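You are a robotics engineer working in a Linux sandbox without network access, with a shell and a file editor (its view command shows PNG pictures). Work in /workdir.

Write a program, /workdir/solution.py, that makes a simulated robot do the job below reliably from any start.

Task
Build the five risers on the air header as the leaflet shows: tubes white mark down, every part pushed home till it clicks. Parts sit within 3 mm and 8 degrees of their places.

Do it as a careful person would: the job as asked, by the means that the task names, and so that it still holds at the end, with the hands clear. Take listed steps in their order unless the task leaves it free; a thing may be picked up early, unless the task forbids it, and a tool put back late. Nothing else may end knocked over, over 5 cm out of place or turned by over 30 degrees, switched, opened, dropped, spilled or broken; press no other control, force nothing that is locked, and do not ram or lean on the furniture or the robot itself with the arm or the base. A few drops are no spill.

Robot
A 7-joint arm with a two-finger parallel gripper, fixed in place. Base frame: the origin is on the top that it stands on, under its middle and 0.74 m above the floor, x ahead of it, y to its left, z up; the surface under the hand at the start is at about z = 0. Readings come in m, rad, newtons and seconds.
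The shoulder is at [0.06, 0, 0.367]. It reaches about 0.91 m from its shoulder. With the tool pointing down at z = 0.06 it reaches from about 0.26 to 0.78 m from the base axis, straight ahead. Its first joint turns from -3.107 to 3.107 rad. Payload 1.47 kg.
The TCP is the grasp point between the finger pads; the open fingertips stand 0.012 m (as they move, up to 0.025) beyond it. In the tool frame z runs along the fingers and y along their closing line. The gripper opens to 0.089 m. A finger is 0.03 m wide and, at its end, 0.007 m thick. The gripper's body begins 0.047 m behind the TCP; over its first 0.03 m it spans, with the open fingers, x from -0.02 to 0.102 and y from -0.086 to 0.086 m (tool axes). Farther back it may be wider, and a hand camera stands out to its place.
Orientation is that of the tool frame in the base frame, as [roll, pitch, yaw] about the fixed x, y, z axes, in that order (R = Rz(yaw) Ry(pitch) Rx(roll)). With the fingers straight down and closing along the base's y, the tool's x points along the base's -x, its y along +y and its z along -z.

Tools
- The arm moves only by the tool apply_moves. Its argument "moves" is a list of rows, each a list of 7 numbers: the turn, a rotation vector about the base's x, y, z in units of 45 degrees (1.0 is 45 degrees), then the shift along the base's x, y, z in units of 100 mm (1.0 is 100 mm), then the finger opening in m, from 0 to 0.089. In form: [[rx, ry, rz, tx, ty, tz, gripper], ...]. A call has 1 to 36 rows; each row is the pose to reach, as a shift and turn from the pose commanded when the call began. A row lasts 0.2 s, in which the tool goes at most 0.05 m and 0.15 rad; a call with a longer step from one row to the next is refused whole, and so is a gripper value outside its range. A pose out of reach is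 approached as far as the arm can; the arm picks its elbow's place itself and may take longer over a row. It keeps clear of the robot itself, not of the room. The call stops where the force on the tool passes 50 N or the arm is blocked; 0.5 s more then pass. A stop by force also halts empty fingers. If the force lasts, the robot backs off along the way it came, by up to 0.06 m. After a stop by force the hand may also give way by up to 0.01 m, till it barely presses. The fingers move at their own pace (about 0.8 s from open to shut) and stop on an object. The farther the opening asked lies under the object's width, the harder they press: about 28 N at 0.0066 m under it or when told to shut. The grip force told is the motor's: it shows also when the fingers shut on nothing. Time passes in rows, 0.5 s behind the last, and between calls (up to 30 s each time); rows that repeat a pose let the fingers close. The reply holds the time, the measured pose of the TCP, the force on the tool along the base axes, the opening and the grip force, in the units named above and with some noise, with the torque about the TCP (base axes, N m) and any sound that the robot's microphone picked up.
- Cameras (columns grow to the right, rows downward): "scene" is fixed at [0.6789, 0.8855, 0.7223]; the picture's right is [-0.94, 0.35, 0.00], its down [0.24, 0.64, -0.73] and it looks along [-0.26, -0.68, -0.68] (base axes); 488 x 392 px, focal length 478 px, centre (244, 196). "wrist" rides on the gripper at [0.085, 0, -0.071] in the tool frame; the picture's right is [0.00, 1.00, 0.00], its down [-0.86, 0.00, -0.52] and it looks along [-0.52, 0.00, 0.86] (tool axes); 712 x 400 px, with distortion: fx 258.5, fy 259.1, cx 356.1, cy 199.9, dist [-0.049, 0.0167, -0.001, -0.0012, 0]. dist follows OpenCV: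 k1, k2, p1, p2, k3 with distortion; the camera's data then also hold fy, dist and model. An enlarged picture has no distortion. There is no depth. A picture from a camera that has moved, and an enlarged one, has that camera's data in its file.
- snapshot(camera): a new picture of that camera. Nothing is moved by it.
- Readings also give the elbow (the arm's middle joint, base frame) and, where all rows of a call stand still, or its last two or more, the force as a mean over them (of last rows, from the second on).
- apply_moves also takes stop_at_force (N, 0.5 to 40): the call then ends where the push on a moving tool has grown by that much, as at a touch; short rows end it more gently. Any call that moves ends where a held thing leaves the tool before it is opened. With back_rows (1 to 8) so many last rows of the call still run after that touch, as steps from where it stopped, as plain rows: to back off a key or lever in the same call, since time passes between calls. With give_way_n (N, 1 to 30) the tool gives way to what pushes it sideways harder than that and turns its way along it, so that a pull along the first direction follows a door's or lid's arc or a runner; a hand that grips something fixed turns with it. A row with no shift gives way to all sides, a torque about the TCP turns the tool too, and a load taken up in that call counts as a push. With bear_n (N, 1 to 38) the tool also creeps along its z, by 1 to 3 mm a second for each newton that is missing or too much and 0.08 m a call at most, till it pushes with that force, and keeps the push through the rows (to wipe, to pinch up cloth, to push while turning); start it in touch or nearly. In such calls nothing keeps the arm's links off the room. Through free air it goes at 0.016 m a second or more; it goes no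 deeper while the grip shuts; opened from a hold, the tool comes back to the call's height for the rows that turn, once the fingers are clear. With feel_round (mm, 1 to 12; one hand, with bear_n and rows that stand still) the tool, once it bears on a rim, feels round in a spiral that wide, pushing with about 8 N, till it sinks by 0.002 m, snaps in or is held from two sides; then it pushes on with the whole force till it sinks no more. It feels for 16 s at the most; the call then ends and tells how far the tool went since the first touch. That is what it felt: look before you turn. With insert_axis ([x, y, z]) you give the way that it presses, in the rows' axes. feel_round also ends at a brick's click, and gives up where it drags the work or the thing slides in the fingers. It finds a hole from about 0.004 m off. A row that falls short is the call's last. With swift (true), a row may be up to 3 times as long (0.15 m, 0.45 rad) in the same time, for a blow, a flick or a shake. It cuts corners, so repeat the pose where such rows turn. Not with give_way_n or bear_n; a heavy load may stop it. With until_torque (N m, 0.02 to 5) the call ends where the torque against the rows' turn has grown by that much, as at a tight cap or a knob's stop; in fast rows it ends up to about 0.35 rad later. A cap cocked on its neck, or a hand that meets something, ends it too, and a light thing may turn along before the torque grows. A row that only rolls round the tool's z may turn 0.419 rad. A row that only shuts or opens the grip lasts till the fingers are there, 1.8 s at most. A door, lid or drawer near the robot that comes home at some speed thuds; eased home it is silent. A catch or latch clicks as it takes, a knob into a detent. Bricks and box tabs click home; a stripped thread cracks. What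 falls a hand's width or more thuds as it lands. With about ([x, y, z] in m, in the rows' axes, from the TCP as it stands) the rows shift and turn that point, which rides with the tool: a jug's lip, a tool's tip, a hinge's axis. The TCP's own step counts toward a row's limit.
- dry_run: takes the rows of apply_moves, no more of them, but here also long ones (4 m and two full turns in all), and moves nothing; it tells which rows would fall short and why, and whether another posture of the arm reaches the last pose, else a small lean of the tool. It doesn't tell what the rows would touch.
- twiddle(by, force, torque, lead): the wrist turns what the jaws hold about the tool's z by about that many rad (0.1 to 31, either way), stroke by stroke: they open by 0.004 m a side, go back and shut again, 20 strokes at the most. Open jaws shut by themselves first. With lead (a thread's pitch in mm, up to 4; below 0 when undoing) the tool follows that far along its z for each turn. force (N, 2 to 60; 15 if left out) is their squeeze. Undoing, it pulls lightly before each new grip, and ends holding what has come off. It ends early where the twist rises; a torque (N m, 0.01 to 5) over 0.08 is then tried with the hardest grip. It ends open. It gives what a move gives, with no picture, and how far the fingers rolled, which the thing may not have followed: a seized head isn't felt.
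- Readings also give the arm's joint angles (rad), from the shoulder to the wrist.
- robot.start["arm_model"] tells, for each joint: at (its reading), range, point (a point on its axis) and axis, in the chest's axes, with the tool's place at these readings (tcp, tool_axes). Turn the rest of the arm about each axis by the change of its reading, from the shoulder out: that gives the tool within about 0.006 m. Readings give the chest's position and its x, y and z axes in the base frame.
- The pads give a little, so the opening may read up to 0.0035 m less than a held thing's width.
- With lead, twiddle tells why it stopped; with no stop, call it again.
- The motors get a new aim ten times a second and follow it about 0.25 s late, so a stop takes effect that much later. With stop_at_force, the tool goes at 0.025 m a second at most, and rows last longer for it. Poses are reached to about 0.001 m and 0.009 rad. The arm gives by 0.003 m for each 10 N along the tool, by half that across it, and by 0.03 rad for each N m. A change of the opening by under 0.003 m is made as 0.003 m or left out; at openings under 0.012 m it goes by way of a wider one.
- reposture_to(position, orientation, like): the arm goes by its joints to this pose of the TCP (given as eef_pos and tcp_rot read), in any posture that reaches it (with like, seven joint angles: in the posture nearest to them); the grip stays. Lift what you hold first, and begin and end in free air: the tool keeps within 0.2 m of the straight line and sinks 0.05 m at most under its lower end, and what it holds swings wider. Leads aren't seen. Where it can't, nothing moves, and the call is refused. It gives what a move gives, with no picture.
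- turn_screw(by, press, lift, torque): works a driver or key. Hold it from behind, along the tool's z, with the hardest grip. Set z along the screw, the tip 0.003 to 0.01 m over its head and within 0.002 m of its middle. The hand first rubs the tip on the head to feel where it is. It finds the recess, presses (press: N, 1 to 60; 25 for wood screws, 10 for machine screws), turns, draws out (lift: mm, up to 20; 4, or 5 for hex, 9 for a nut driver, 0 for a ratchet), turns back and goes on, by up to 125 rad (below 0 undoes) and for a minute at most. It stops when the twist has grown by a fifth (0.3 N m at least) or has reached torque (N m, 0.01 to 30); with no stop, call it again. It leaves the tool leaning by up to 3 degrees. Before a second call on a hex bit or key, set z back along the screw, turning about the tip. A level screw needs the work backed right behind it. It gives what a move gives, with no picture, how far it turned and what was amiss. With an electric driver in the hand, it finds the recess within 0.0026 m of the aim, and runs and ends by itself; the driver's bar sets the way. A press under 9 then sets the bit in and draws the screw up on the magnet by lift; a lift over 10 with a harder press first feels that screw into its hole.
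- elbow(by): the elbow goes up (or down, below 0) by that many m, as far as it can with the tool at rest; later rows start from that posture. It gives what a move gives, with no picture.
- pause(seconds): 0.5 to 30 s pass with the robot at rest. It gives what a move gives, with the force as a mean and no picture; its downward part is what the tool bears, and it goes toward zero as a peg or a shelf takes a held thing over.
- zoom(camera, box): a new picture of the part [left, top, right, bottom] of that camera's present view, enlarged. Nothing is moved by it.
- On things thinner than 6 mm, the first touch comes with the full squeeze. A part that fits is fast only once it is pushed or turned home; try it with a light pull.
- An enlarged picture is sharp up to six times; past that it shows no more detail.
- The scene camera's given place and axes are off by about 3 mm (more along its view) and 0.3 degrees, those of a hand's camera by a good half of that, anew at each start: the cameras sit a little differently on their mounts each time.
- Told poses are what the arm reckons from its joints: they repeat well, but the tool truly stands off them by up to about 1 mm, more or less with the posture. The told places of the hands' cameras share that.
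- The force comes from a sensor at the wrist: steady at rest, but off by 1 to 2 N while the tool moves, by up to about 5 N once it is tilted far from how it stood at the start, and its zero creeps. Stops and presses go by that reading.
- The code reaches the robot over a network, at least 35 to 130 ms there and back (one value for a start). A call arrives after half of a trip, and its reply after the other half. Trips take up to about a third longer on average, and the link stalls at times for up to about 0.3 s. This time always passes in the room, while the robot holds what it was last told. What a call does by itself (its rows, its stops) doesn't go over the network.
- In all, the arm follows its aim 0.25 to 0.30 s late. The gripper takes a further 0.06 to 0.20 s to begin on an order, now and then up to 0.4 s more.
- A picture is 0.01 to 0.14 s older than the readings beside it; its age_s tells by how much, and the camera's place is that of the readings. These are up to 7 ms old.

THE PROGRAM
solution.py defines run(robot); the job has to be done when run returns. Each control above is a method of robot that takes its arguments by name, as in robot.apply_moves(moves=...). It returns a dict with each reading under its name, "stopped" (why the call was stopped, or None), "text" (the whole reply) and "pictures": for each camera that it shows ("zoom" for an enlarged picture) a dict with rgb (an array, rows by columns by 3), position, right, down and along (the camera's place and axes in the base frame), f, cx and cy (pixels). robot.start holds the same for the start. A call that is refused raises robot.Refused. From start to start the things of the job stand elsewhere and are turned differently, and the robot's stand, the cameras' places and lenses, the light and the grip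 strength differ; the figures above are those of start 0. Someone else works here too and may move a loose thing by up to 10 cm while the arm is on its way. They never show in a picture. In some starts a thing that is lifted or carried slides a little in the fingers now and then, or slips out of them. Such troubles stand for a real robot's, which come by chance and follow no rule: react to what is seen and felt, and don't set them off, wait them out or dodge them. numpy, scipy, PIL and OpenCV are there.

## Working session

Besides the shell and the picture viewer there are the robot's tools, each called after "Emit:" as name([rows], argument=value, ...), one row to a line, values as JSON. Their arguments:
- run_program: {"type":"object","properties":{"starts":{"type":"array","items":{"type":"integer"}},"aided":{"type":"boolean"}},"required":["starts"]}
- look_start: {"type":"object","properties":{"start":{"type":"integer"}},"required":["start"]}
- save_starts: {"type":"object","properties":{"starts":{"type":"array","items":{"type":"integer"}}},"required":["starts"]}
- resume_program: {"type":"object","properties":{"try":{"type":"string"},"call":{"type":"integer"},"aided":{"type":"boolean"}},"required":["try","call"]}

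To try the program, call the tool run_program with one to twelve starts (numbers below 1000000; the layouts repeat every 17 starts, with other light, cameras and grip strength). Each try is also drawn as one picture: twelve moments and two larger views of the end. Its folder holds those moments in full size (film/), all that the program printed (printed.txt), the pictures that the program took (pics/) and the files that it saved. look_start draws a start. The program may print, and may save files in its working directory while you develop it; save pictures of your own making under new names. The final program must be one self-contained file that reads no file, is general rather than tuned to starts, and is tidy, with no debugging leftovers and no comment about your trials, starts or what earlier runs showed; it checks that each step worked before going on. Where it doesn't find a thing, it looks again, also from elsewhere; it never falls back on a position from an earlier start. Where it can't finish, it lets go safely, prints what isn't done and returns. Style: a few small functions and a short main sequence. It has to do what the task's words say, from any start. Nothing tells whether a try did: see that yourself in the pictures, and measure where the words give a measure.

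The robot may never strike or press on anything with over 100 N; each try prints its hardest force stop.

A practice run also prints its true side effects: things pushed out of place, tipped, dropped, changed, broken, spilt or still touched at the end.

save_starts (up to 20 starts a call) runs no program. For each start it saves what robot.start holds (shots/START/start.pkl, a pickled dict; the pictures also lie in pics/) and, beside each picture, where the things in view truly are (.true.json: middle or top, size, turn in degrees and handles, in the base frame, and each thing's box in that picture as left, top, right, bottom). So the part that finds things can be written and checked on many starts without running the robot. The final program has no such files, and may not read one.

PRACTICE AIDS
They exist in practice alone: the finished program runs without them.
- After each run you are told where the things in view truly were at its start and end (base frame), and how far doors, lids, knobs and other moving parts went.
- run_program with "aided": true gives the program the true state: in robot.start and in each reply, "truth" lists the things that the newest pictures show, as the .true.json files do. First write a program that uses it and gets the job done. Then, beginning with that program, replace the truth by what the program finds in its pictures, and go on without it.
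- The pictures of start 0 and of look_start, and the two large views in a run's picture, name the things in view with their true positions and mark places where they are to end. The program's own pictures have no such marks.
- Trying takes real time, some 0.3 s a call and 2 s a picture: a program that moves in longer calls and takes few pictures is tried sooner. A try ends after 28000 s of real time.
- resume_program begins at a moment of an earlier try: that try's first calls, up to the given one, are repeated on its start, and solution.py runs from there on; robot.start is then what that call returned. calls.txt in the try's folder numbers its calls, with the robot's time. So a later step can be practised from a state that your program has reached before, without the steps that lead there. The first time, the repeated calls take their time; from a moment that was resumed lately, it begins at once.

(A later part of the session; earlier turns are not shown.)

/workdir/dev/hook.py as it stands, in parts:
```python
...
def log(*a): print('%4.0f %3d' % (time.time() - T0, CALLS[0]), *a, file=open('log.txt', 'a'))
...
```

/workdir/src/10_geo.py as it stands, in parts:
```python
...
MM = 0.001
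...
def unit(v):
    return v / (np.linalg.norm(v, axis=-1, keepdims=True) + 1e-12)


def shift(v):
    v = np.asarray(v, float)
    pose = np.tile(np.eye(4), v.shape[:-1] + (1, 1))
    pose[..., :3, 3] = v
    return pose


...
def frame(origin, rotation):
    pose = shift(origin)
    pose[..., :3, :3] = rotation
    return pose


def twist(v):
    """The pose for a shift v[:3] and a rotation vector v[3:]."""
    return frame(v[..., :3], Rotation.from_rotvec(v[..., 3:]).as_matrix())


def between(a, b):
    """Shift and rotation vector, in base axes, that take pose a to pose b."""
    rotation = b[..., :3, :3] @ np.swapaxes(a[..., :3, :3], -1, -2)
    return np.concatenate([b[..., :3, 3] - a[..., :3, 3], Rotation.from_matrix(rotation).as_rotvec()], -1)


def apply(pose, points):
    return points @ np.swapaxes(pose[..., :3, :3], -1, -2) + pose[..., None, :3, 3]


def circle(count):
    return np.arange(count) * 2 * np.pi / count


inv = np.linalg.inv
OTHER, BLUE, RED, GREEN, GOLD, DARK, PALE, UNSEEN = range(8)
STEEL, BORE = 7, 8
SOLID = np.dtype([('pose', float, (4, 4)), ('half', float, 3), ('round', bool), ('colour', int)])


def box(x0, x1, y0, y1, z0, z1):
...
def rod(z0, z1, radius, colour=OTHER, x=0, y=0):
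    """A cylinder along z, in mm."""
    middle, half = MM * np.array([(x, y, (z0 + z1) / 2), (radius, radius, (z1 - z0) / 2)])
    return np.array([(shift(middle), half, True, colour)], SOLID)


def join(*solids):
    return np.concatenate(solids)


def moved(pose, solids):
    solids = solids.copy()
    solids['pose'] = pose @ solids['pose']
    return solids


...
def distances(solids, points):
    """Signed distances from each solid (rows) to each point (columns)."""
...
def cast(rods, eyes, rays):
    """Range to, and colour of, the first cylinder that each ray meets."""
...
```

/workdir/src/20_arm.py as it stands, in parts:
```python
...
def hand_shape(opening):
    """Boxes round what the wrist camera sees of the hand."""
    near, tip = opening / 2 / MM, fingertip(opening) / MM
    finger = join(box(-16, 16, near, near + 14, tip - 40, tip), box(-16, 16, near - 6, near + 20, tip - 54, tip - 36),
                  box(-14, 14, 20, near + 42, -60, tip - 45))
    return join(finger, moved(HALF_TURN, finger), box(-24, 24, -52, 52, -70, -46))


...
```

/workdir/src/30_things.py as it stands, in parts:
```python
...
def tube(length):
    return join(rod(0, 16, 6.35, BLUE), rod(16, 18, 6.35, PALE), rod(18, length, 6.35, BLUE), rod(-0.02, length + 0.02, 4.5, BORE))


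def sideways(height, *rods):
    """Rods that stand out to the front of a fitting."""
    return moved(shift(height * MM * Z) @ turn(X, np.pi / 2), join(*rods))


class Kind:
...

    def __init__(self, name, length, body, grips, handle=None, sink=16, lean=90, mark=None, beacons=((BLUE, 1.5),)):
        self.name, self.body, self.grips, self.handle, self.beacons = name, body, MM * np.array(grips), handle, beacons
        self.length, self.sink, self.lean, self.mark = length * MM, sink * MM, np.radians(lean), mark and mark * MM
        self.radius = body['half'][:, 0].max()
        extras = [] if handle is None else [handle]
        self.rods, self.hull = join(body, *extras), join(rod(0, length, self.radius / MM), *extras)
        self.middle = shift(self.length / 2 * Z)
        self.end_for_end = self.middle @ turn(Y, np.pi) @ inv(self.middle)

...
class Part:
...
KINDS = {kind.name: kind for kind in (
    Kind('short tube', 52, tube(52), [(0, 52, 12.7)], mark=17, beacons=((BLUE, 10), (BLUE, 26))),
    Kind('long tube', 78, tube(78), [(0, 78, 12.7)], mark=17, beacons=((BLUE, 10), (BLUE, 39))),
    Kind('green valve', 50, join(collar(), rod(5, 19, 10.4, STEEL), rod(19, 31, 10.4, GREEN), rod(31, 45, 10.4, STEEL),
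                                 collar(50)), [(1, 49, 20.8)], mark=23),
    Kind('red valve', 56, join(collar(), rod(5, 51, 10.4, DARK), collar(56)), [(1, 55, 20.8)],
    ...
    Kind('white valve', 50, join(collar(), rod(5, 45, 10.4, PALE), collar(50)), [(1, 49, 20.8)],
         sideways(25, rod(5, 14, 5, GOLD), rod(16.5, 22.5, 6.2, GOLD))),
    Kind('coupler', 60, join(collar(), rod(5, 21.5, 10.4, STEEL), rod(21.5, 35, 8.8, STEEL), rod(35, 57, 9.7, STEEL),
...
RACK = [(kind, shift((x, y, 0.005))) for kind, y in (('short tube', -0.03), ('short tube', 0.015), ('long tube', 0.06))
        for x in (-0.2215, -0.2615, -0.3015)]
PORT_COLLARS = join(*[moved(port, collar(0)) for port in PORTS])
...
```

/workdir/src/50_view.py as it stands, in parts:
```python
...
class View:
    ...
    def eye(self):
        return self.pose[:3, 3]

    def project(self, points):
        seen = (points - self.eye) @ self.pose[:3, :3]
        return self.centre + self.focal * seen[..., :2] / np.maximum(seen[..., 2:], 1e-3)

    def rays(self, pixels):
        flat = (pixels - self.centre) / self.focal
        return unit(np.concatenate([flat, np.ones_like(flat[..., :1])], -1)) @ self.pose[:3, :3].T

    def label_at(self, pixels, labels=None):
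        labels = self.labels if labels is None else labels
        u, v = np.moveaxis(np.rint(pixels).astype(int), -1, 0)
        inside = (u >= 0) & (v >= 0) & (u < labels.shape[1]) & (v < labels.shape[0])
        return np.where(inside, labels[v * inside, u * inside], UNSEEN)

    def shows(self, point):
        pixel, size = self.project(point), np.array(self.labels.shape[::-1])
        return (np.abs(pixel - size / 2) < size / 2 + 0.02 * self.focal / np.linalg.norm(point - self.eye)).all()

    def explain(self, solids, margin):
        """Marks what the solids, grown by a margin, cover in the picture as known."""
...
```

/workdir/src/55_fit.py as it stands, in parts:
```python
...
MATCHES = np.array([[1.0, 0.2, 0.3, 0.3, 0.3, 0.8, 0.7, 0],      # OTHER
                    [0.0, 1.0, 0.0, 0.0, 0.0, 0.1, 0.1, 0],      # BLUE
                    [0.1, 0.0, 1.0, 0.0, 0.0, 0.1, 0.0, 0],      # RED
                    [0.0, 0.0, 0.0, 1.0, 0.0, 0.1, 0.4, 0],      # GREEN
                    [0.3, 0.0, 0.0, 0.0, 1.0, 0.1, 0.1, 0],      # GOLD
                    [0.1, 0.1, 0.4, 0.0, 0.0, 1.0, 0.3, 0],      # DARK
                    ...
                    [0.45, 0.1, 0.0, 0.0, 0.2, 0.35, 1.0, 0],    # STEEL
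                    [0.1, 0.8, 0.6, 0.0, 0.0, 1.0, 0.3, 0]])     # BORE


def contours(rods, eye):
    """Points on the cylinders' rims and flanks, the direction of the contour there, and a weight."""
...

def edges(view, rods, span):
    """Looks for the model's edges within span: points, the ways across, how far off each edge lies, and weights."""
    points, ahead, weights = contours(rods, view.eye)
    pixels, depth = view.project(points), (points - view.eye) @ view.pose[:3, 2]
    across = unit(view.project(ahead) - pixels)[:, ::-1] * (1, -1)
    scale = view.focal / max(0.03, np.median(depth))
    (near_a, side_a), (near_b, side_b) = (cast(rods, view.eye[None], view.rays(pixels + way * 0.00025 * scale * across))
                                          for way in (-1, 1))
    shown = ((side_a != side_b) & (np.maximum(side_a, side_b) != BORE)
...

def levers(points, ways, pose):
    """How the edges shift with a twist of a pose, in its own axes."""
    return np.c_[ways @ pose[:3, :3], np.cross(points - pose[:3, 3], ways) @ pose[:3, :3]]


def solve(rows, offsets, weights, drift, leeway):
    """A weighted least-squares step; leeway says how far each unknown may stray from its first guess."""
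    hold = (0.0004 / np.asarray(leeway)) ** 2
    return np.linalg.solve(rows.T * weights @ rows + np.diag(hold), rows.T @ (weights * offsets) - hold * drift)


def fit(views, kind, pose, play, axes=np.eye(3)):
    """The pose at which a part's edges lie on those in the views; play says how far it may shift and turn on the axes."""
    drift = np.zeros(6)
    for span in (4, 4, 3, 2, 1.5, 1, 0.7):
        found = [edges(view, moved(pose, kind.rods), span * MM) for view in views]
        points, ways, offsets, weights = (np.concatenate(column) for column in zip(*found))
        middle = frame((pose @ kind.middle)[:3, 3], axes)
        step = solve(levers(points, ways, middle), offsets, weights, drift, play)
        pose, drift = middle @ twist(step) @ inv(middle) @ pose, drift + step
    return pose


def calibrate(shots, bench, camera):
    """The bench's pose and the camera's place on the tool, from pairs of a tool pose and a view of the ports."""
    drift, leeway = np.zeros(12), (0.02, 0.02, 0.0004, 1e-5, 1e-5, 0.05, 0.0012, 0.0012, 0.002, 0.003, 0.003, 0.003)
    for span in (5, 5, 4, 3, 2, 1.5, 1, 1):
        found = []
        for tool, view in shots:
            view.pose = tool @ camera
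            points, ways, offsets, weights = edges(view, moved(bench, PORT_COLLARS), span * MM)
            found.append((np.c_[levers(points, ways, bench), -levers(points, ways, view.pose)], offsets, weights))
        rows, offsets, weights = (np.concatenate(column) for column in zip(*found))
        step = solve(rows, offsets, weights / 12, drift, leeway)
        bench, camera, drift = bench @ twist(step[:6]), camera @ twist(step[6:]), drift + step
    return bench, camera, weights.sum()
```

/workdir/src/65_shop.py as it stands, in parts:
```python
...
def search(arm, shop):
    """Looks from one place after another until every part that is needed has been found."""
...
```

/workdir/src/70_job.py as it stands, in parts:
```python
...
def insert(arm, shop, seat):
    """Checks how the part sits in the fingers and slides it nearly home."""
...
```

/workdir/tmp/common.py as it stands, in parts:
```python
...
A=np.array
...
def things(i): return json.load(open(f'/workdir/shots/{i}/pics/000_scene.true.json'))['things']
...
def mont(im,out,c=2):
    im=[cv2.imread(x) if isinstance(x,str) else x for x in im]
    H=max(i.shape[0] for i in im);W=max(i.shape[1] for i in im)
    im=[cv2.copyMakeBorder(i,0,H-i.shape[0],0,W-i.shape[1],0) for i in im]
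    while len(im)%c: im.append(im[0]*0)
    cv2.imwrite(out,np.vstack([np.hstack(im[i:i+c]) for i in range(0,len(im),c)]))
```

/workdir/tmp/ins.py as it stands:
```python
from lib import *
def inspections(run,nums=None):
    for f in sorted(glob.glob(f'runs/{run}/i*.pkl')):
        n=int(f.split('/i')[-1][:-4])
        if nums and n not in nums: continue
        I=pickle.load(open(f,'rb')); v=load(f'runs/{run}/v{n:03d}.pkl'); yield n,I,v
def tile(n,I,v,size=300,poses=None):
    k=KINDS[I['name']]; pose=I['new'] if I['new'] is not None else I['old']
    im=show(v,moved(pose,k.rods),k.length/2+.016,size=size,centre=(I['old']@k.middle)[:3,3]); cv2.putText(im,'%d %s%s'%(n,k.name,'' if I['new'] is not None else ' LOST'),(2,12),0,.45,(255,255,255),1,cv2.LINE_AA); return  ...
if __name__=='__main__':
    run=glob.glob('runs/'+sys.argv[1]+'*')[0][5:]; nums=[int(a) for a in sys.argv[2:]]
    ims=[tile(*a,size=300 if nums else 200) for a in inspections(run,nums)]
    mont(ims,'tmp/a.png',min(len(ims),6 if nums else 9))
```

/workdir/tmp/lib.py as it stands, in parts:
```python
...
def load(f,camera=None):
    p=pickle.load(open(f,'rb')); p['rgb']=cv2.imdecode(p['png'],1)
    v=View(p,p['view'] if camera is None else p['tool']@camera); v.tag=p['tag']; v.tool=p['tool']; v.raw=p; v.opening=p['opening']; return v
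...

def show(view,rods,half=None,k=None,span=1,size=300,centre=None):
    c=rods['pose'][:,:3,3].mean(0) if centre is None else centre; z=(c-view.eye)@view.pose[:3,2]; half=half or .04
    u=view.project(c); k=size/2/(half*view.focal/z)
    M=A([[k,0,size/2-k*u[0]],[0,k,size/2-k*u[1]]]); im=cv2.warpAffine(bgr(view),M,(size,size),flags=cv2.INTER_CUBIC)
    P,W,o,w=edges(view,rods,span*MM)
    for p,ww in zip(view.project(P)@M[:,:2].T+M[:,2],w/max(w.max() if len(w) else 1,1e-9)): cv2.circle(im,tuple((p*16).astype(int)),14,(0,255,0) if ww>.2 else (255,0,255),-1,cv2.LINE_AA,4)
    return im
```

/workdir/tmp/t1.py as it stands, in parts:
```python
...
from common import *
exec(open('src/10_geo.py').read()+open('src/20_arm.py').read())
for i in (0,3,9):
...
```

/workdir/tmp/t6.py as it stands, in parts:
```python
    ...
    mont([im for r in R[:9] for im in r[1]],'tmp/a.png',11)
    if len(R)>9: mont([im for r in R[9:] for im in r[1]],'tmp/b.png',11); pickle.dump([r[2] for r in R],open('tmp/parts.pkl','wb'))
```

View /workdir/tmp/a.png

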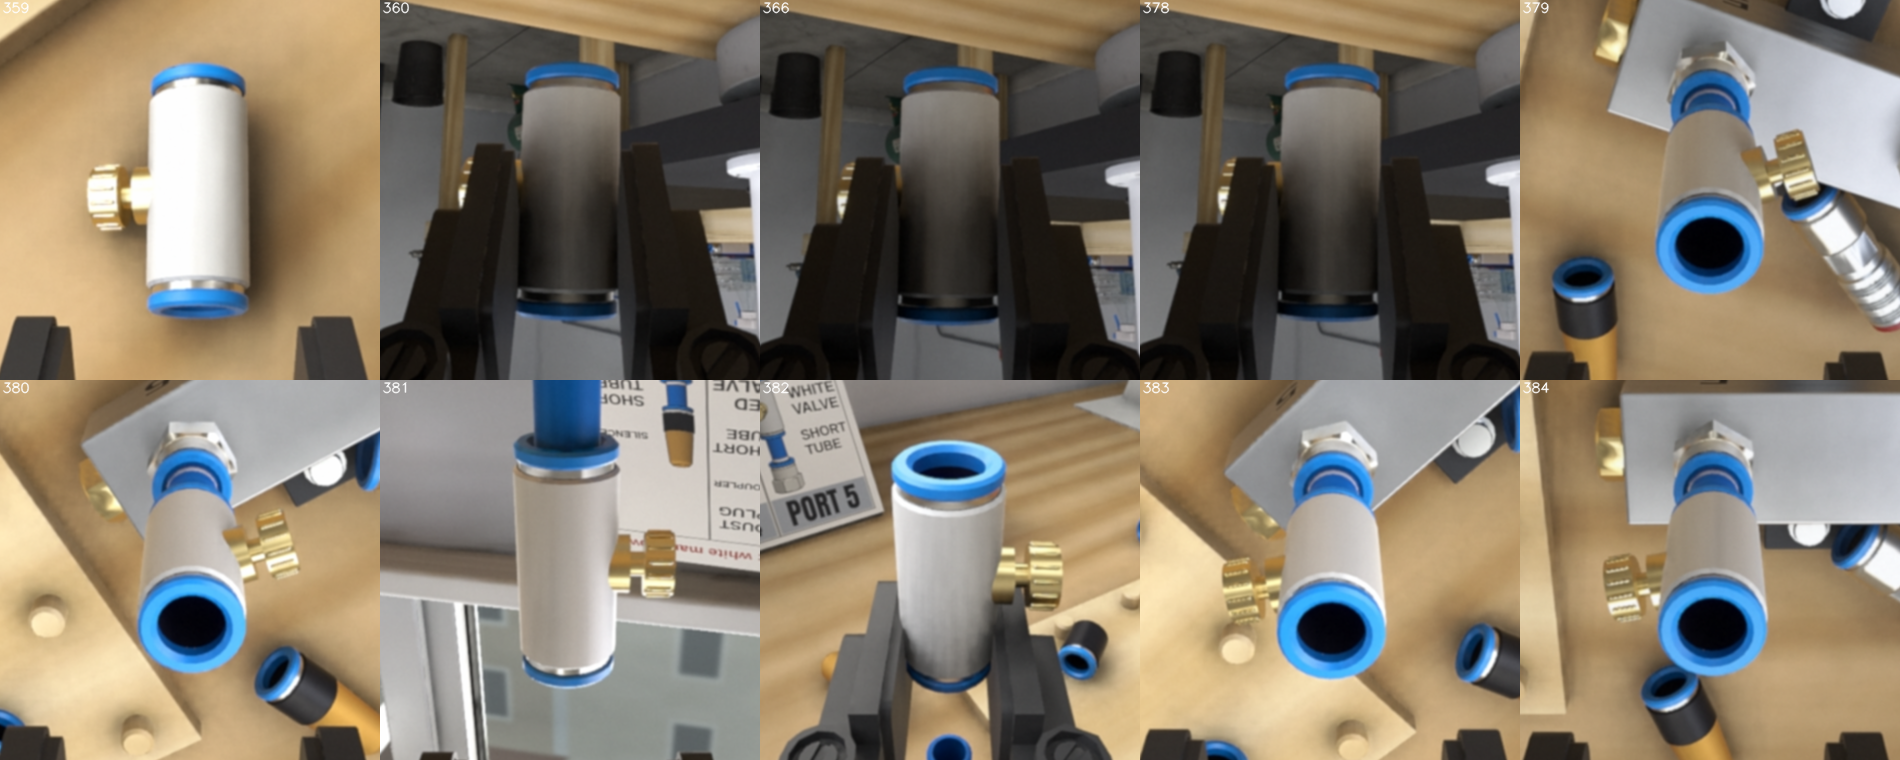

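```bash
cd /workdir; grep -E '==|insert t=|inspect' runs/033_start14/log.txt | cut -c1-330 | sed -e 's/T \[[^]]*\]//' | awk '/== P/{h=$0; n=0; next} /insert t=/{if(n==0)print h; n++; print}' | cut -c1-260 | head -90
```

```text
 160 165 == P1 short tube
 175 179     insert t=175 [ 649.2 -187.2  118.5] F [-0.3, 0.1, 0.0]  o 0.012 
 177 180     insert t=177 [ 649.9 -187.7  109.3] F [0.1, 0.3, 0.1]  o 0.012 ["stopped in row 8: the force on the tool changed by as much as was asked; the commanded pose now lies on the row's line, as far along as the tool got"]
 195 181     insert t=195 [ 653.4 -190.8   96. ] F [0.54, 0.6, 7.42]  o 0.0125 ['the tool went since the first touch: [0.0036, -0.0031, -0.0038]']
 197 182     insert t=197 [ 648.9 -192.2  120.7] F [-0.2, -0.1, -0.1]  o 0.0125 
 199 183     insert t=199 [ 648.5 -187.6  150.8] F [-0.3, 0.4, -0.5]  o 0.0125 
 201 185     insert t=201 [ 651.4 -188.1  117.5] F [0.4, 0.0, -0.1]  o 0.0125 
 203 186     insert t=203 [ 650.3 -187.4   98.4] F [1.4, -0.3, -0.1]  o 0.0125 
 221 199 == P5 short tube
 241 216     insert t=251 [ 379.  -190.8  114.8] F [0.2, 0.1, -0.2]  o 0.0125 
 243 217     insert t=252 [ 378.3 -190.4  107.5] F [-0.2, 0.1, -0.2]  o 0.0125 ["stopped in row 6: the force on the tool changed by as much as was asked; the commanded pose now lies on the row's line, as far along as the tool got"]
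 252 218     insert t=261 [ 377.1 -191.3   94.8] F [-2.92, 0.72, 6.13]  o 0.0125 ['the tool went since the first touch: [-0.0014, -0.0009, 0.0003]', 'stopped in row 2: it sank and bears again, or is held from two sides; the commanded pose is now the measured o
 281 248 == P2 long tube
 298 263     insert t=321 [ 574.2 -187.9  144.2] F [0.3, 0.4, -0.3]  o 0.0127 
 299 264     insert t=323 [ 574.3 -188.1  141.1] F [-0.3, 0.5, 0.3]  o 0.0127 ["stopped in row 4: the force on the tool changed by as much as was asked; the commanded pose now lies on the row's line, as far along as the tool got"]
 310 265     insert t=334 [ 577.2 -186.9  129.7] F [-0.69, 0.43, 7.32]  o 0.0125 ['the tool went since the first touch: [0.0023, 0.0014, -0.0113]', 'stopped in row 2: it sank and bears again, or is held from two sides; the commanded pose is now the measured on
 312 266     insert t=336 [ 577.4 -186.8  159.4] F [0.0, 0.5, -0.7]  o 0.0125 
 314 267     insert t=338 [ 573.8 -187.6  176.5] F [0.2, 0.4, -0.3]  o 0.0125 
 316 269     insert t=340 [ 572.2 -188.5  144.2] F [0.1, 0.5, -0.2]  o 0.0125 
 318 270     insert t=342 [ 572.4 -187.6  127.3] F [0.1, -0.1, -0.1]  o 0.0125 
 457 394 == P3 long tube
 472 408     insert t=496 [ 492.2 -193.3  147.5] F [0.2, 0.2, -0.3]  o 0.0127 
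 474 409     insert t=499 [ 493.  -194.4  131.1] F [0.2, 0.3, 0.3]  o 0.0127 ["stopped in row 10: the force on the tool changed by as much as was asked; the commanded pose now lies on the row's line, as far along as the tool got"]
 895 860 == P1 green valve
 926 883     insert t=926 [ 650.9 -166.9  131.4] F [0.2, -0.3, -0.2]  o 0.0208 
 928 884     insert t=928 [ 650.8 -166.9  124. ] F [-0.2, -0.1, 0.7]  o 0.0208 ["stopped in row 6: the force on the tool changed by as much as was asked; the commanded pose now lies on the row's line, as far along as the tool got"]
 933 885     insert t=931 [ 651.1 -166.1  110.4] F [-1.68, 0.39, 5.21]  o 0.0208 ['the tool went since the first touch: [-0.0004, 0.001, -0.0137]', 'stopped in row 2: it sank and bears again, or is held from two sides; the commanded pose is now the measured on
1101 1005 == P5 white valve
1121 1020     insert t=1135 [ 381.  -207.3  140. ] F [0.2, -0.3, -0.1]  o 0.0208 
1124 1021     insert t=1138 [ 381.5 -207.3  121.1] F [-0.1, -0.2, -0.4]  o 0.0208 
1159 1050 == P5 white valve
1182 1069     insert t=1208 [ 376.9 -176.3   92.7] F [0.2, -0.8, -0.1]  o 0.02 
1185 1070     insert t=1210 [ 376.4 -177.5   74.6] F [0.1, -1.6, 0.1]  o 0.02 
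1219 1101 == P3 end cap
1241 1118     insert t=1281 [ 495.  -204.1  127.7] F [0.5, -0.4, -0.5]  o 0.0208 
1244 1119     insert t=1283 [ 494.8 -203.3  108.9] F [0.3, -0.4, -0.5]  o 0.0208 
1262 1134 == P2 red valve
1288 1154     insert t=1340 [ 580.1 -170.5  178.7] F [0.1, -0.5, -0.2]  o 0.0208 
1291 1155     insert t=1342 [ 580.2 -170.5  160.9] F [0.5, -1.0, 0.0]  o 0.0208 
1320 1181 == P1 short tube
1335 1194     insert t=1401 [ 644.8 -183.9  188.7] F [-0.1, 0.0, 0.7]  o 0.0127 ["stopped in row 7: the force on the tool changed by as much as was asked; the commanded pose now lies on the row's line, as far along as the tool got"]
1336 1195     insert t=1402 [ 644.4 -184.   188.7] F [0.1, -0.1, 0.9]  o 0.0127 ["stopped in row 3: the force on the tool changed by as much as was asked; the commanded pose now lies on the row's line, as far along as the tool got"]
1355 1196     insert t=1420 [ 645.9 -183.7  187.7] F [0.06, -0.51, 7.77]  o 0.0127 ['the tool went since the first touch: [0.0006, 0.0006, -0.0007]']
1357 1197     insert t=1422 [ 643.1 -181.   209.7] F [0.8, -0.3, -0.2]  o 0.0127 
1358 1198     insert t=1422 [ 644.5 -185.   217.6] F [0.4, -0.2, -0.2]  o 0.0127 
1361 1200     insert t=1424 [ 645.  -183.7  187.9] F [-0.6, -0.3, 2.5]  o 0.0127 
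1362 1201     insert t=1426 [ 644.8 -183.8  187.9] F [-0.2, 0.1, 1.5]  o 0.0127 ["stopped in row 3: the force on the tool changed by as much as was asked; the commanded pose now lies on the row's line, as far along as the tool got"]
1382 1202     insert t=1443 [ 645.1 -183.4  187. ] F [-0.07, -0.83, 7.67]  o 0.0125 ['the tool went since the first touch: [0.0003, 0.0004, -0.0008]']
1384 1203     insert t=1445 [ 642.4 -181.6  209.9] F [0.5, -0.2, 0.0]  o 0.0125 
1385 1204     insert t=1446 [ 644.4 -184.1  218.8] F [0.4, -0.2, -0.1]  o 0.0125 
1388 1206     insert t=1448 [ 645.1 -184.5  187.4] F [-0.2, -0.1, 0.6]  o 0.0125 
1389 1207     insert t=1449 [ 645.1 -184.4  187.4] F [-0.2, -0.1, 0.8]  o 0.0125 ["stopped in row 3: the force on the tool changed by as much as was asked; the commanded pose now lies on the row's line, as far along as the tool got"]
1410 1208     insert t=1466 [ 645.9 -184.1  186.6] F [-0.5, -0.61, 7.67]  o 0.0125 ['the tool went since the first touch: [0.0003, 0.0003, -0.0005]']
1412 1209     insert t=1468 [ 643.3 -182.1  209.5] F [0.4, -0.1, -0.3]  o 0.0125 
1413 1210     insert t=1469 [ 645.3 -185.7  220.2] F [0.7, -0.6, 0.0]  o 0.0125 
1450 1250 == P1 short tube
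1471 1266     insert t=1529 [ 645.5 -184.7  187.3] F [0.4, -0.3, 0.1]  o 0.0127 
1472 1267     insert t=1530 [ 645.1 -184.8  186.2] F [0.1, 0.1, 0.5]  o 0.0127 ["stopped in row 4: the force on the tool changed by as much as was asked; the commanded pose now lies on the row's line, as far along as the tool got"]
1493 1268     insert t=1548 [ 646.1 -185.2  184.1] F [0.01, -0.25, 7.75]  o 0.0125 ['the tool went since the first touch: [0.0001, -0.0001, -0.0019]']
1494 1269     insert t=1549 [ 643.4 -185.2  207.4] F [0.2, -0.4, 0.1]  o 0.0125 
1495 1270     insert t=1550 [ 645.5 -184.5  217.7] F [0.3, -0.2, 0.1]  o 0.0125 
1498 1272     insert t=1553 [ 642.7 -183.1  187.8] F [0.2, -0.5, 0.3]  o 0.0125 
1499 1273     insert t=1554 [ 642.7 -183.3  183.4] F [-0.3, -0.2, 1.2]  o 0.0125 ["stopped in row 6: the force on the tool changed by as much as was asked; the commanded pose now lies on the row's line, as far along as the tool got"]
1503 1274     insert t=1558 [ 642.6 -182.7  169.4] F [-1.04, -0.06, 5.47]  o 0.0125 ['the tool went since the first touch: [-0.0013, 0.0007, -0.0136]', 'stopped in row 2: it sank and bears again, or is held from two sides; the commanded pose is now the measure
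1522 1287 == P5 short tube
1544 1304     insert t=1608 [ 379.2 -190.7  184. ] F [-0.1, -0.5, 0.2]  o 0.0127 
1545 1305     insert t=1610 [ 378.9 -190.8  177.3] F [-0.6, -0.8, -0.2]  o 0.0127 ["stopped in row 6: the force on the tool changed by as much as was asked; the commanded pose now lies on the row's line, as far along as the tool got"]
1566 1306     insert t=1628 [ 380.  -190.8  164. ] F [-0.92, -0.74, 7.64]  o 0.0125 ['the tool went since the first touch: [0.0004, 0.0006, -0.0006]']
1583 1318 == P4 long tube
1605 1336     insert t=1677 [ 441.5 -192.   145.2] F [0.2, -0.4, 0.0]  o 0.0127 
1607 1337     insert t=1680 [ 442.1 -192.2  129.9] F [0.7, -0.6, -0.1]  o 0.0127 ["stopped in row 10: the force on the tool changed by as much as was asked; the commanded pose now lies on the row's line, as far along as the tool got"]
1622 1338     insert t=1697 [ 443.7 -198.3  125.7] F [0.6, -1.56, 7.82]  o 0.0125 ['the tool went since the first touch: [0.001, -0.0053, -0.0027]']
1624 1339     insert t=1699 [ 440.9 -197.2  151.4] F [0.0, 0.0, 0.1]  o 0.0125 
1625 1340     insert t=1700 [ 442.3 -191.4  177.6] F [0.2, 0.0, -0.2]  o 0.0125 
1628 1342     insert t=1703 [ 443.2 -191.8  142.7] F [0.4, -0.2, 0.3]  o 0.0125 
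1630 1343     insert t=1705 [ 443.4 -192.3  126. ] F [0.4, 0.0, 0.5]  o 0.0125 
1646 1356 == P4 red valve
1671 1375     insert t=1756 [ 459.6 -177.7  174.5] F [-0.1, -0.2, -0.1]  o 0.0203 
1673 1376     insert t=1759 [ 460.2 -177.4  157.4] F [-0.5, -0.7, -0.1]  o 0.0203 
1704 1402 == P1 gauge
1722 1419     insert t=1827 [ 644.  -183.7  215. ] F [0.3, -0.1, -0.1]  o 0.0421 
1724 1420     insert t=1830 [ 642.8 -184.1  196.5] F [1.3, -0.3, 0.6]  o 0.0421 
1832 1529 == P4 short tube
1849 1546     insert t=1993 [ 442.3 -189.   219.4] F [-0.2, -0.2, 0.2]  o 0.012 
1851 1547     insert t=1996 [ 443.6 -189.3  209.6] F [-0.3, -0.1, 0.5]  o 0.012 ["stopped in row 8: the force on the tool changed by as much as was asked; the commanded pose now lies on the row's line, as far along as the tool got"]
1869 1548     insert t=2013 [ 443.5 -189.1  207.9] F [-0.01, -0.48, 8.04]  o 0.012 ['the tool went since the first touch: [-0.0005, -0.0002, -0.0015]']
1871 1549     insert t=2015 [ 440.5 -188.7  232.9] F [-0.4, -0.1, 0.2]  o 0.012 
1873 1550     insert t=2016 [ 442.3 -189.8  251.6] F [0.0, -0.2, 0.1]  o 0.012 
1875 1552     insert t=2018 [ 441.8 -188.4  217.1] F [-0.3, 0.0, 0.3]  o 0.012 
1877 1553     insert t=2020 [ 443.5 -189.2  207.9] F [-0.3, 0.1, 0.8]  o 0.012 ["stopped in row 8: the force on the tool changed by as much as was asked; the commanded pose now lies on the row's line, as far along as the tool got"]
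```

```bash
cd /workdir; export OMP_NUM_THREADS=1 OPENBLAS_NUM_THREADS=1; python - <<'E'
import sys; sys.path.insert(0,'tmp')
from lib import *
import collections
c=collections.Counter()
for i in range(17):
    for t in things(i):
        c[(t['name'],t.get('tilt'))]+=1
for k in sorted(c,key=str): print(k,c[k])
print(things(0)[0])
E
cat > tmp/v1.py <<'E'
from lib import *
from ins import *
ims=[]
for n,I,v in inspections('033_start14',[75,76,78,79,80,83,84,137,391,392,418,419]):
    k=KINDS[I['name']]; c=(I['old']@k.middle)[:3,3]
    im=show(v,moved(I['old'],k.rods),.05,size=310,centre=c); cv2.putText(im,str(n),(2,12),0,.45,(255,255,255),1,cv2.LINE_AA); ims.append(im)
mont(ims,'tmp/a.png',6)
E
python tmp/v1.py
```

```text
('black end cap', 90) 17
('green-banded check valve', 90) 17
('long blue tube', 0) 51
('push-in coupler', 90) 31
('push-in coupler', 91) 2
('push-in coupler', 94) 1
('push-in gauge', 0) 15
('push-in gauge', 180) 1
('push-in gauge', 66) 1
('red-handled valve', 102) 1
('red-handled valve', 79) 1
('red-handled valve', 85) 1
('red-handled valve', 90) 31
('short blue tube', 0) 68
('yellow dust plug', 0) 31
('yellow dust plug', 180) 1
('yellow dust plug', 90) 2
{'name': 'short blue tube', 'centre': [0.688, 0.46, 0.031], 'size': [0.013, 0.013, 0.052], 'yaw': -135.0, 'tilt': 0, 'foot_top_z': [0.005, 0.057], 'box': [136, 332, 148, 352]}
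```

View /workdir/tmp/a.png

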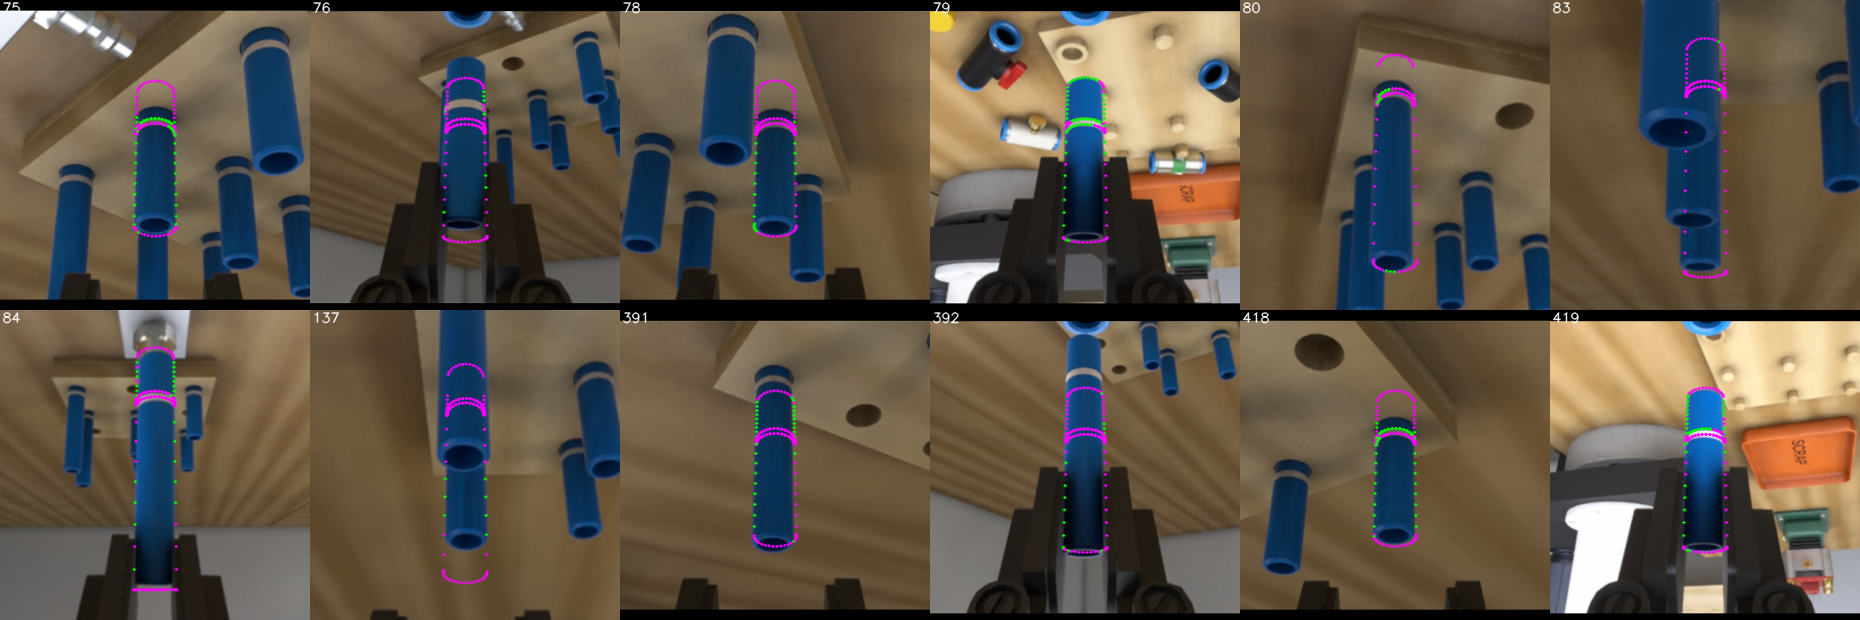

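```bash
cd /workdir; export OMP_NUM_THREADS=1 OPENBLAS_NUM_THREADS=1; cp -r src tmp/src_033; python - <<'E'
import re
p='src/10_geo.py'; s=open(p).read()
s=s.replace("STEEL, BORE = 7, 8\n","STEEL, BORE, BRASS = 7, 8, 9\n")
s=s.replace("('round', bool), ('colour', int)])\n","('round', bool), ('colour', int)])\nNOTHING = np.zeros(0, SOLID)\n")
open(p,'w').write(s)

p='src/30_things.py'; s=open(p).read()
s=s.replace("""    return join(rod(0, 16, 6.35, BLUE), rod(16, 18, 6.35, PALE), rod(18, length, 6.35, BLUE), rod(-0.02, length + 0.02, 4.5, BORE))
""","""    return join(rod(0.8, 16, 6.35, BLUE), rod(16, 18, 6.35, PALE), rod(18, length - 0.8, 6.35, BLUE),
                rod(0, length, 5.6, BLUE), rod(-0.02, length + 0.02, 4.2, BORE))
""")
s=s.replace("grips, handle=None, sink","grips, handle=NOTHING, sink")
s=s.replace("""        extras = [] if handle is None else [handle]
        self.rods, self.hull = join(body, *extras), join(rod(0, length, self.radius / MM), *extras)
""","""        self.rods, self.hull = join(body, handle), join(rod(0, length, self.radius / MM), handle)
""")
s=s.replace("sideways(25, rod(5, 14, 5, GOLD), rod(16.5, 22.5, 6.2, GOLD))","sideways(25, rod(5, 14, 5, BRASS), rod(16.5, 22.5, 6.6, BRASS))")
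open(p,'w').write(s)

p='src/55_fit.py'; s=open(p).read()
s=s.replace("""                    [0.1, 0.8, 0.6, 0.0, 0.0, 1.0, 0.3, 0]])     # BORE
""","""                    [0.1, 0.8, 0.6, 0.0, 0.0, 1.0, 0.3, 0],      # BORE
                    [0.7, 0.0, 0.0, 0.0, 1.0, 0.4, 0.4, 0]])     # BRASS
""")
a=s.index("def edges("); b=s.index("def levers(")
s=s[:a]+'''def edges(view, rods, span, others=NOTHING):
    """Looks for the edges of the rods, which stand among others, within span.

    Returns points, the ways across, how far off each edge lies, its weight, and how clearly it shows.
    """
    points, ahead, weights = contours(rods, view.eye)
    pixels, depth = view.project(points), (points - view.eye) @ view.pose[:3, 2]
    across = unit(view.project(ahead) - pixels)[:, ::-1] * (1, -1)
    scale = view.focal / max(0.03, np.median(depth))
    (near_a, side_a), (near_b, side_b) = (cast(join(rods, others), view.eye[None], view.rays(pixels + way * scale * across))
                                          for way in (-0.00025, 0.00025))
    shown = ((side_a != side_b) & (np.maximum(side_a, side_b) != BORE)
             & (np.minimum(near_a, near_b) > np.linalg.norm(points - view.eye, axis=1) - 0.0025)
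             & (view.label_at(pixels, view.unexplained) != UNSEEN) & (depth > 0.03))
    points, weights, pixels, depth, across, side_a, side_b = (
        values[shown] for values in (points, weights, pixels, depth, across, side_a, side_b))
    if not len(points):
        return points, points, weights, weights, weights
    gap, limit = int(np.clip(0.0007 * scale, 2, 5)), int(span * scale) + 2
    steps = np.arange(-limit - gap, limit + gap + 1)
    lines = (pixels[:, None] + steps[:, None] * across[:, None]).astype(np.float32)
    profile = cv2.remap(view.smooth, lines, None, cv2.INTER_LINEAR, borderMode=cv2.BORDER_REPLICATE)
    slope = np.linalg.norm(np.gradient(profile, axis=1), axis=-1)
    before, here, after = (slope[:, gap + i:len(steps) - gap + i] for i in (-1, 0, 1))
    labels = view.label_at(lines)
    label_a, label_b = labels[:, :-2 * gap], labels[:, 2 * gap:]
    alike = (label_a == label_b) & (np.maximum(side_a, side_b) != BRASS)[:, None]
    merit = (np.sqrt(np.minimum(1, here / 20)) * (here >= before) * (here > after) * np.where(alike, 0.25, 1)
             * MATCHES[side_a[:, None], label_a] * MATCHES[side_b[:, None], label_b] * (1 - 0.4 * np.abs(steps[gap:-gap]) / limit))
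    best = np.arange(len(points)), merit.argmax(1)
    fine = 0.5 * (after[best] - before[best]) / np.maximum(2 * here[best] - before[best] - after[best], 1e-3)
    offsets = (best[1] - limit + fine.clip(-0.5, 0.5)) * depth / view.focal
    ways = np.c_[across, -(across * (pixels - view.centre)).sum(1) / view.focal] @ view.pose[:3, :3].T
    trust = merit[best] ** 2 / (1 + (offsets / max(0.3 * span, 0.4 / scale)) ** 2)
    return points, ways, offsets, weights * min(1, scale / 4000), trust


def all_edges(views, rods, span, others):
    return [np.concatenate(column) for column in zip(*[edges(view, rods, span, others) for view in views])]


def support(views, rods, others):
    """How much of the rods' outline is found in the views, and how much should be."""
    *_, weights, trust = all_edges(views, rods, 0.0012, others)
    return weights @ np.sqrt(trust), weights.sum()


'''+s[b:]
a=s.index("def fit("); b=s.index("def calibrate(")
s=s[:a]+'''def displaced(kind, pose, step, axes):
    """The pose after a shift and a turn about the part's middle, both given on the axes."""
    middle = frame((pose @ kind.middle)[:3, 3], axes)
    return middle @ twist(step) @ inv(middle) @ pose


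def fit(views, kind, pose, play, axes=np.eye(3), others=NOTHING, drift=np.zeros(6)):
    """The pose at which a part's edges lie on those in the views, and its drift from the pose given.

    play says how far the part may shift and turn on the axes; the search begins at the drift given.
    """
    for span in (4, 4, 3, 2, 1.5, 1, 0.7):
        tried = displaced(kind, pose, drift, axes)
        points, ways, offsets, weights, trust = all_edges(views, moved(tried, kind.rods), span * MM, others)
        rows = levers(points, ways, frame((tried @ kind.middle)[:3, 3], axes))
        drift = drift + solve(rows, offsets, weights * trust, drift, play)
    return displaced(kind, pose, drift, axes), drift


def best_fit(views, kind, pose, play, axes, others):
    """The best of several fits that begin at different places, and the share of its outline that is found."""
    wide = 3 * np.diag(play)[np.array(play) > np.repeat((0.001, 0.03), 3)]
    options = []
    for first in np.r_[np.zeros((1, 6)), wide, -wide]:
        fitted, drift = fit(views, kind, pose, play, axes, others, first)
        found, expected = support(views, moved(fitted, kind.rods), others)
        options.append((found / (expected + 5) - 0.02 * np.linalg.norm(drift / play), found / (expected + 5), fitted))
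    return max(options, key=lambda option: option[0])[:0:-1]


'''+s[b:]
s=s.replace("""            points, ways, offsets, weights = edges(view, moved(bench, PORT_COLLARS), span * MM)
            found.append((np.c_[levers(points, ways, bench), -levers(points, ways, view.pose)], offsets, weights))""","""            points, ways, offsets, weights, trust = edges(view, moved(bench, PORT_COLLARS), span * MM)
            found.append((np.c_[levers(points, ways, bench), -levers(points, ways, view.pose)], offsets, weights * trust))""")
open(p,'w').write(s)

p='tmp/lib.py'; s=open(p).read()
s=s.replace("def show(view,rods,half=None,k=None,span=1,size=300,centre=None):","def show(view,rods,half=None,k=None,span=1,size=300,centre=None,others=NOTHING):")
s=s.replace("P,W,o,w=edges(view,rods,span*MM)","P,W,o,w,tr=edges(view,rods,span*MM,others); w=tr")
s=s.replace("w/max(w.max() if len(w) else 1,1e-9)","w")
s=s.replace("if ww>.2","if ww>.1")
open(p,'w').write(s)
E
cat > tmp/h33.py <<'E'
# harness over run 033 inspections
from lib import *
from ins import inspections
import re
R='033_start14'
def cases():
    state={}; cur=None
    for l in open(f'runs/{R}/log.txt'):
        if '== P' in l: cur=int(l.split()[1])
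        m=re.search(r'inspect v(\d+)',l)
        if m: state[int(m.group(1))]=cur
    last=165
    for n,I,v in inspections(R):
        last=state.get(n) or last
        S=pickle.load(open(f'runs/{R}/s{last:03d}.pkl','rb'))
        k=KINDS[I['name']]; parts=[Part(KINDS[a],b) for a,b,_ in S['loose']]
        held=I['play'][1]<.0004
        if 'tube' in k.name and not held:
            slot=min([S['bench']@s for nm,s in RACK if nm==k.name],key=lambda s:np.linalg.norm((s-I['old'])[:2,3]))
            if np.linalg.norm((slot-I['old'])[:2,3])<.02 : I['old']=slot
        if n<86: parts=[p for p in parts if 'tube' not in p.kind.name]+[Part(KINDS[a],S['bench']@s) for j,(a,s) in enumerate(RACK) if not (n>75 and j==3) and not (n>78 and j==1) and not (n>83 and j==8)]
        parts=[p for p in parts if np.linalg.norm(p.middle-(I['old']@k.middle)[:3,3])>.02]+[Part(KINDS[a],b) for r in S['fast'] for a,b in r]
        yield n,I,v,k,parts,S['bench'],held
RACK_TOP=join(*[moved(s,rod(-5,11,20)) for _,s in RACK])
def context(v,k,pose,parts,B):
    others=join(moved(B,join(RACK_TOP,PORT_COLLARS)),*[p.rods for p in parts])
    aims=apply(pose,np.outer((0,.5,1),k.length*Z)); sight=(v.eye+np.linspace(.2,2.5,60)[:,None,None]*(aims-v.eye)).reshape(-1,3)
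    v.explain(moved(v.tool,hand_shape(v.opening)),0)
    return others[distances(others,sight).min(1)<k.radius+.008]
if __name__=='__main__':
    ims=[]
    for n,I,v,k,parts,B,held in cases():
        if held and n in(76,138,392,393,394,421,455,465) and 0: continue
        others=context(v,k,I['old'],parts,B); t=time.time()
        pose,sh=best_fit([v],k,I['old'],I['play'],I['axes'],others); t=time.time()-t
        d=between(I['old']@k.middle,pose@k.middle); ax=I['axes']
        fake=[]
        if not held:
            for a in circle(4):
                fp=shift(.03*A([np.cos(a),np.sin(a),0]))@I['old']
                fake.append(best_fit([v],k,fp,I['play'],I['axes'],context(v,k,fp,parts,B))[1])
        print(n,k.name,'H' if held else '',(d[:3]@ax*1000).round(1),np.degrees(d[3:]@ax).round(1),'%.2f'%sh,'n%d'%support([v],moved(pose,k.rods),others)[1],np.round(fake,2),len(others),'%.1fs'%t)
        im=show(v,moved(pose,k.rods),k.length/2+.016,size=210,others=others); cv2.putText(im,'%d %.2f'%(n,sh),(2,12),0,.45,(255,255,255),1,cv2.LINE_AA); ims.append(im)
    mont(ims[:36],'tmp/a.png',9); mont(ims[36:],'tmp/b.png',9)
E
python tmp/h33.py
```

```text
Traceback (most recent call last):
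  File "/workdir/tmp/h33.py", line 2, in <module>
    from lib import *
  File "/workdir/tmp/lib.py", line 5, in <module>
    for _f in sorted(glob.glob('/workdir/src/*.py')): exec(compile(open(_f).read(),_f,'exec'))
                                                      ~~~~^^^^^^^^^^^^^^^^^^^^^^^^^^^^^^^^^^^^
  File "/workdir/src/58_find.py", line 4, in <module>
    GAINS = TELLING[:, None] * (2 * MATCHES - 1) * (np.arange(8) != UNSEEN)
            ~~~~~~~~~~~~~~~~~^~~~~~~~~~~~~~~~~~~
ValueError: operands could not be broadcast together with shapes (9,1) (10,8) 
```

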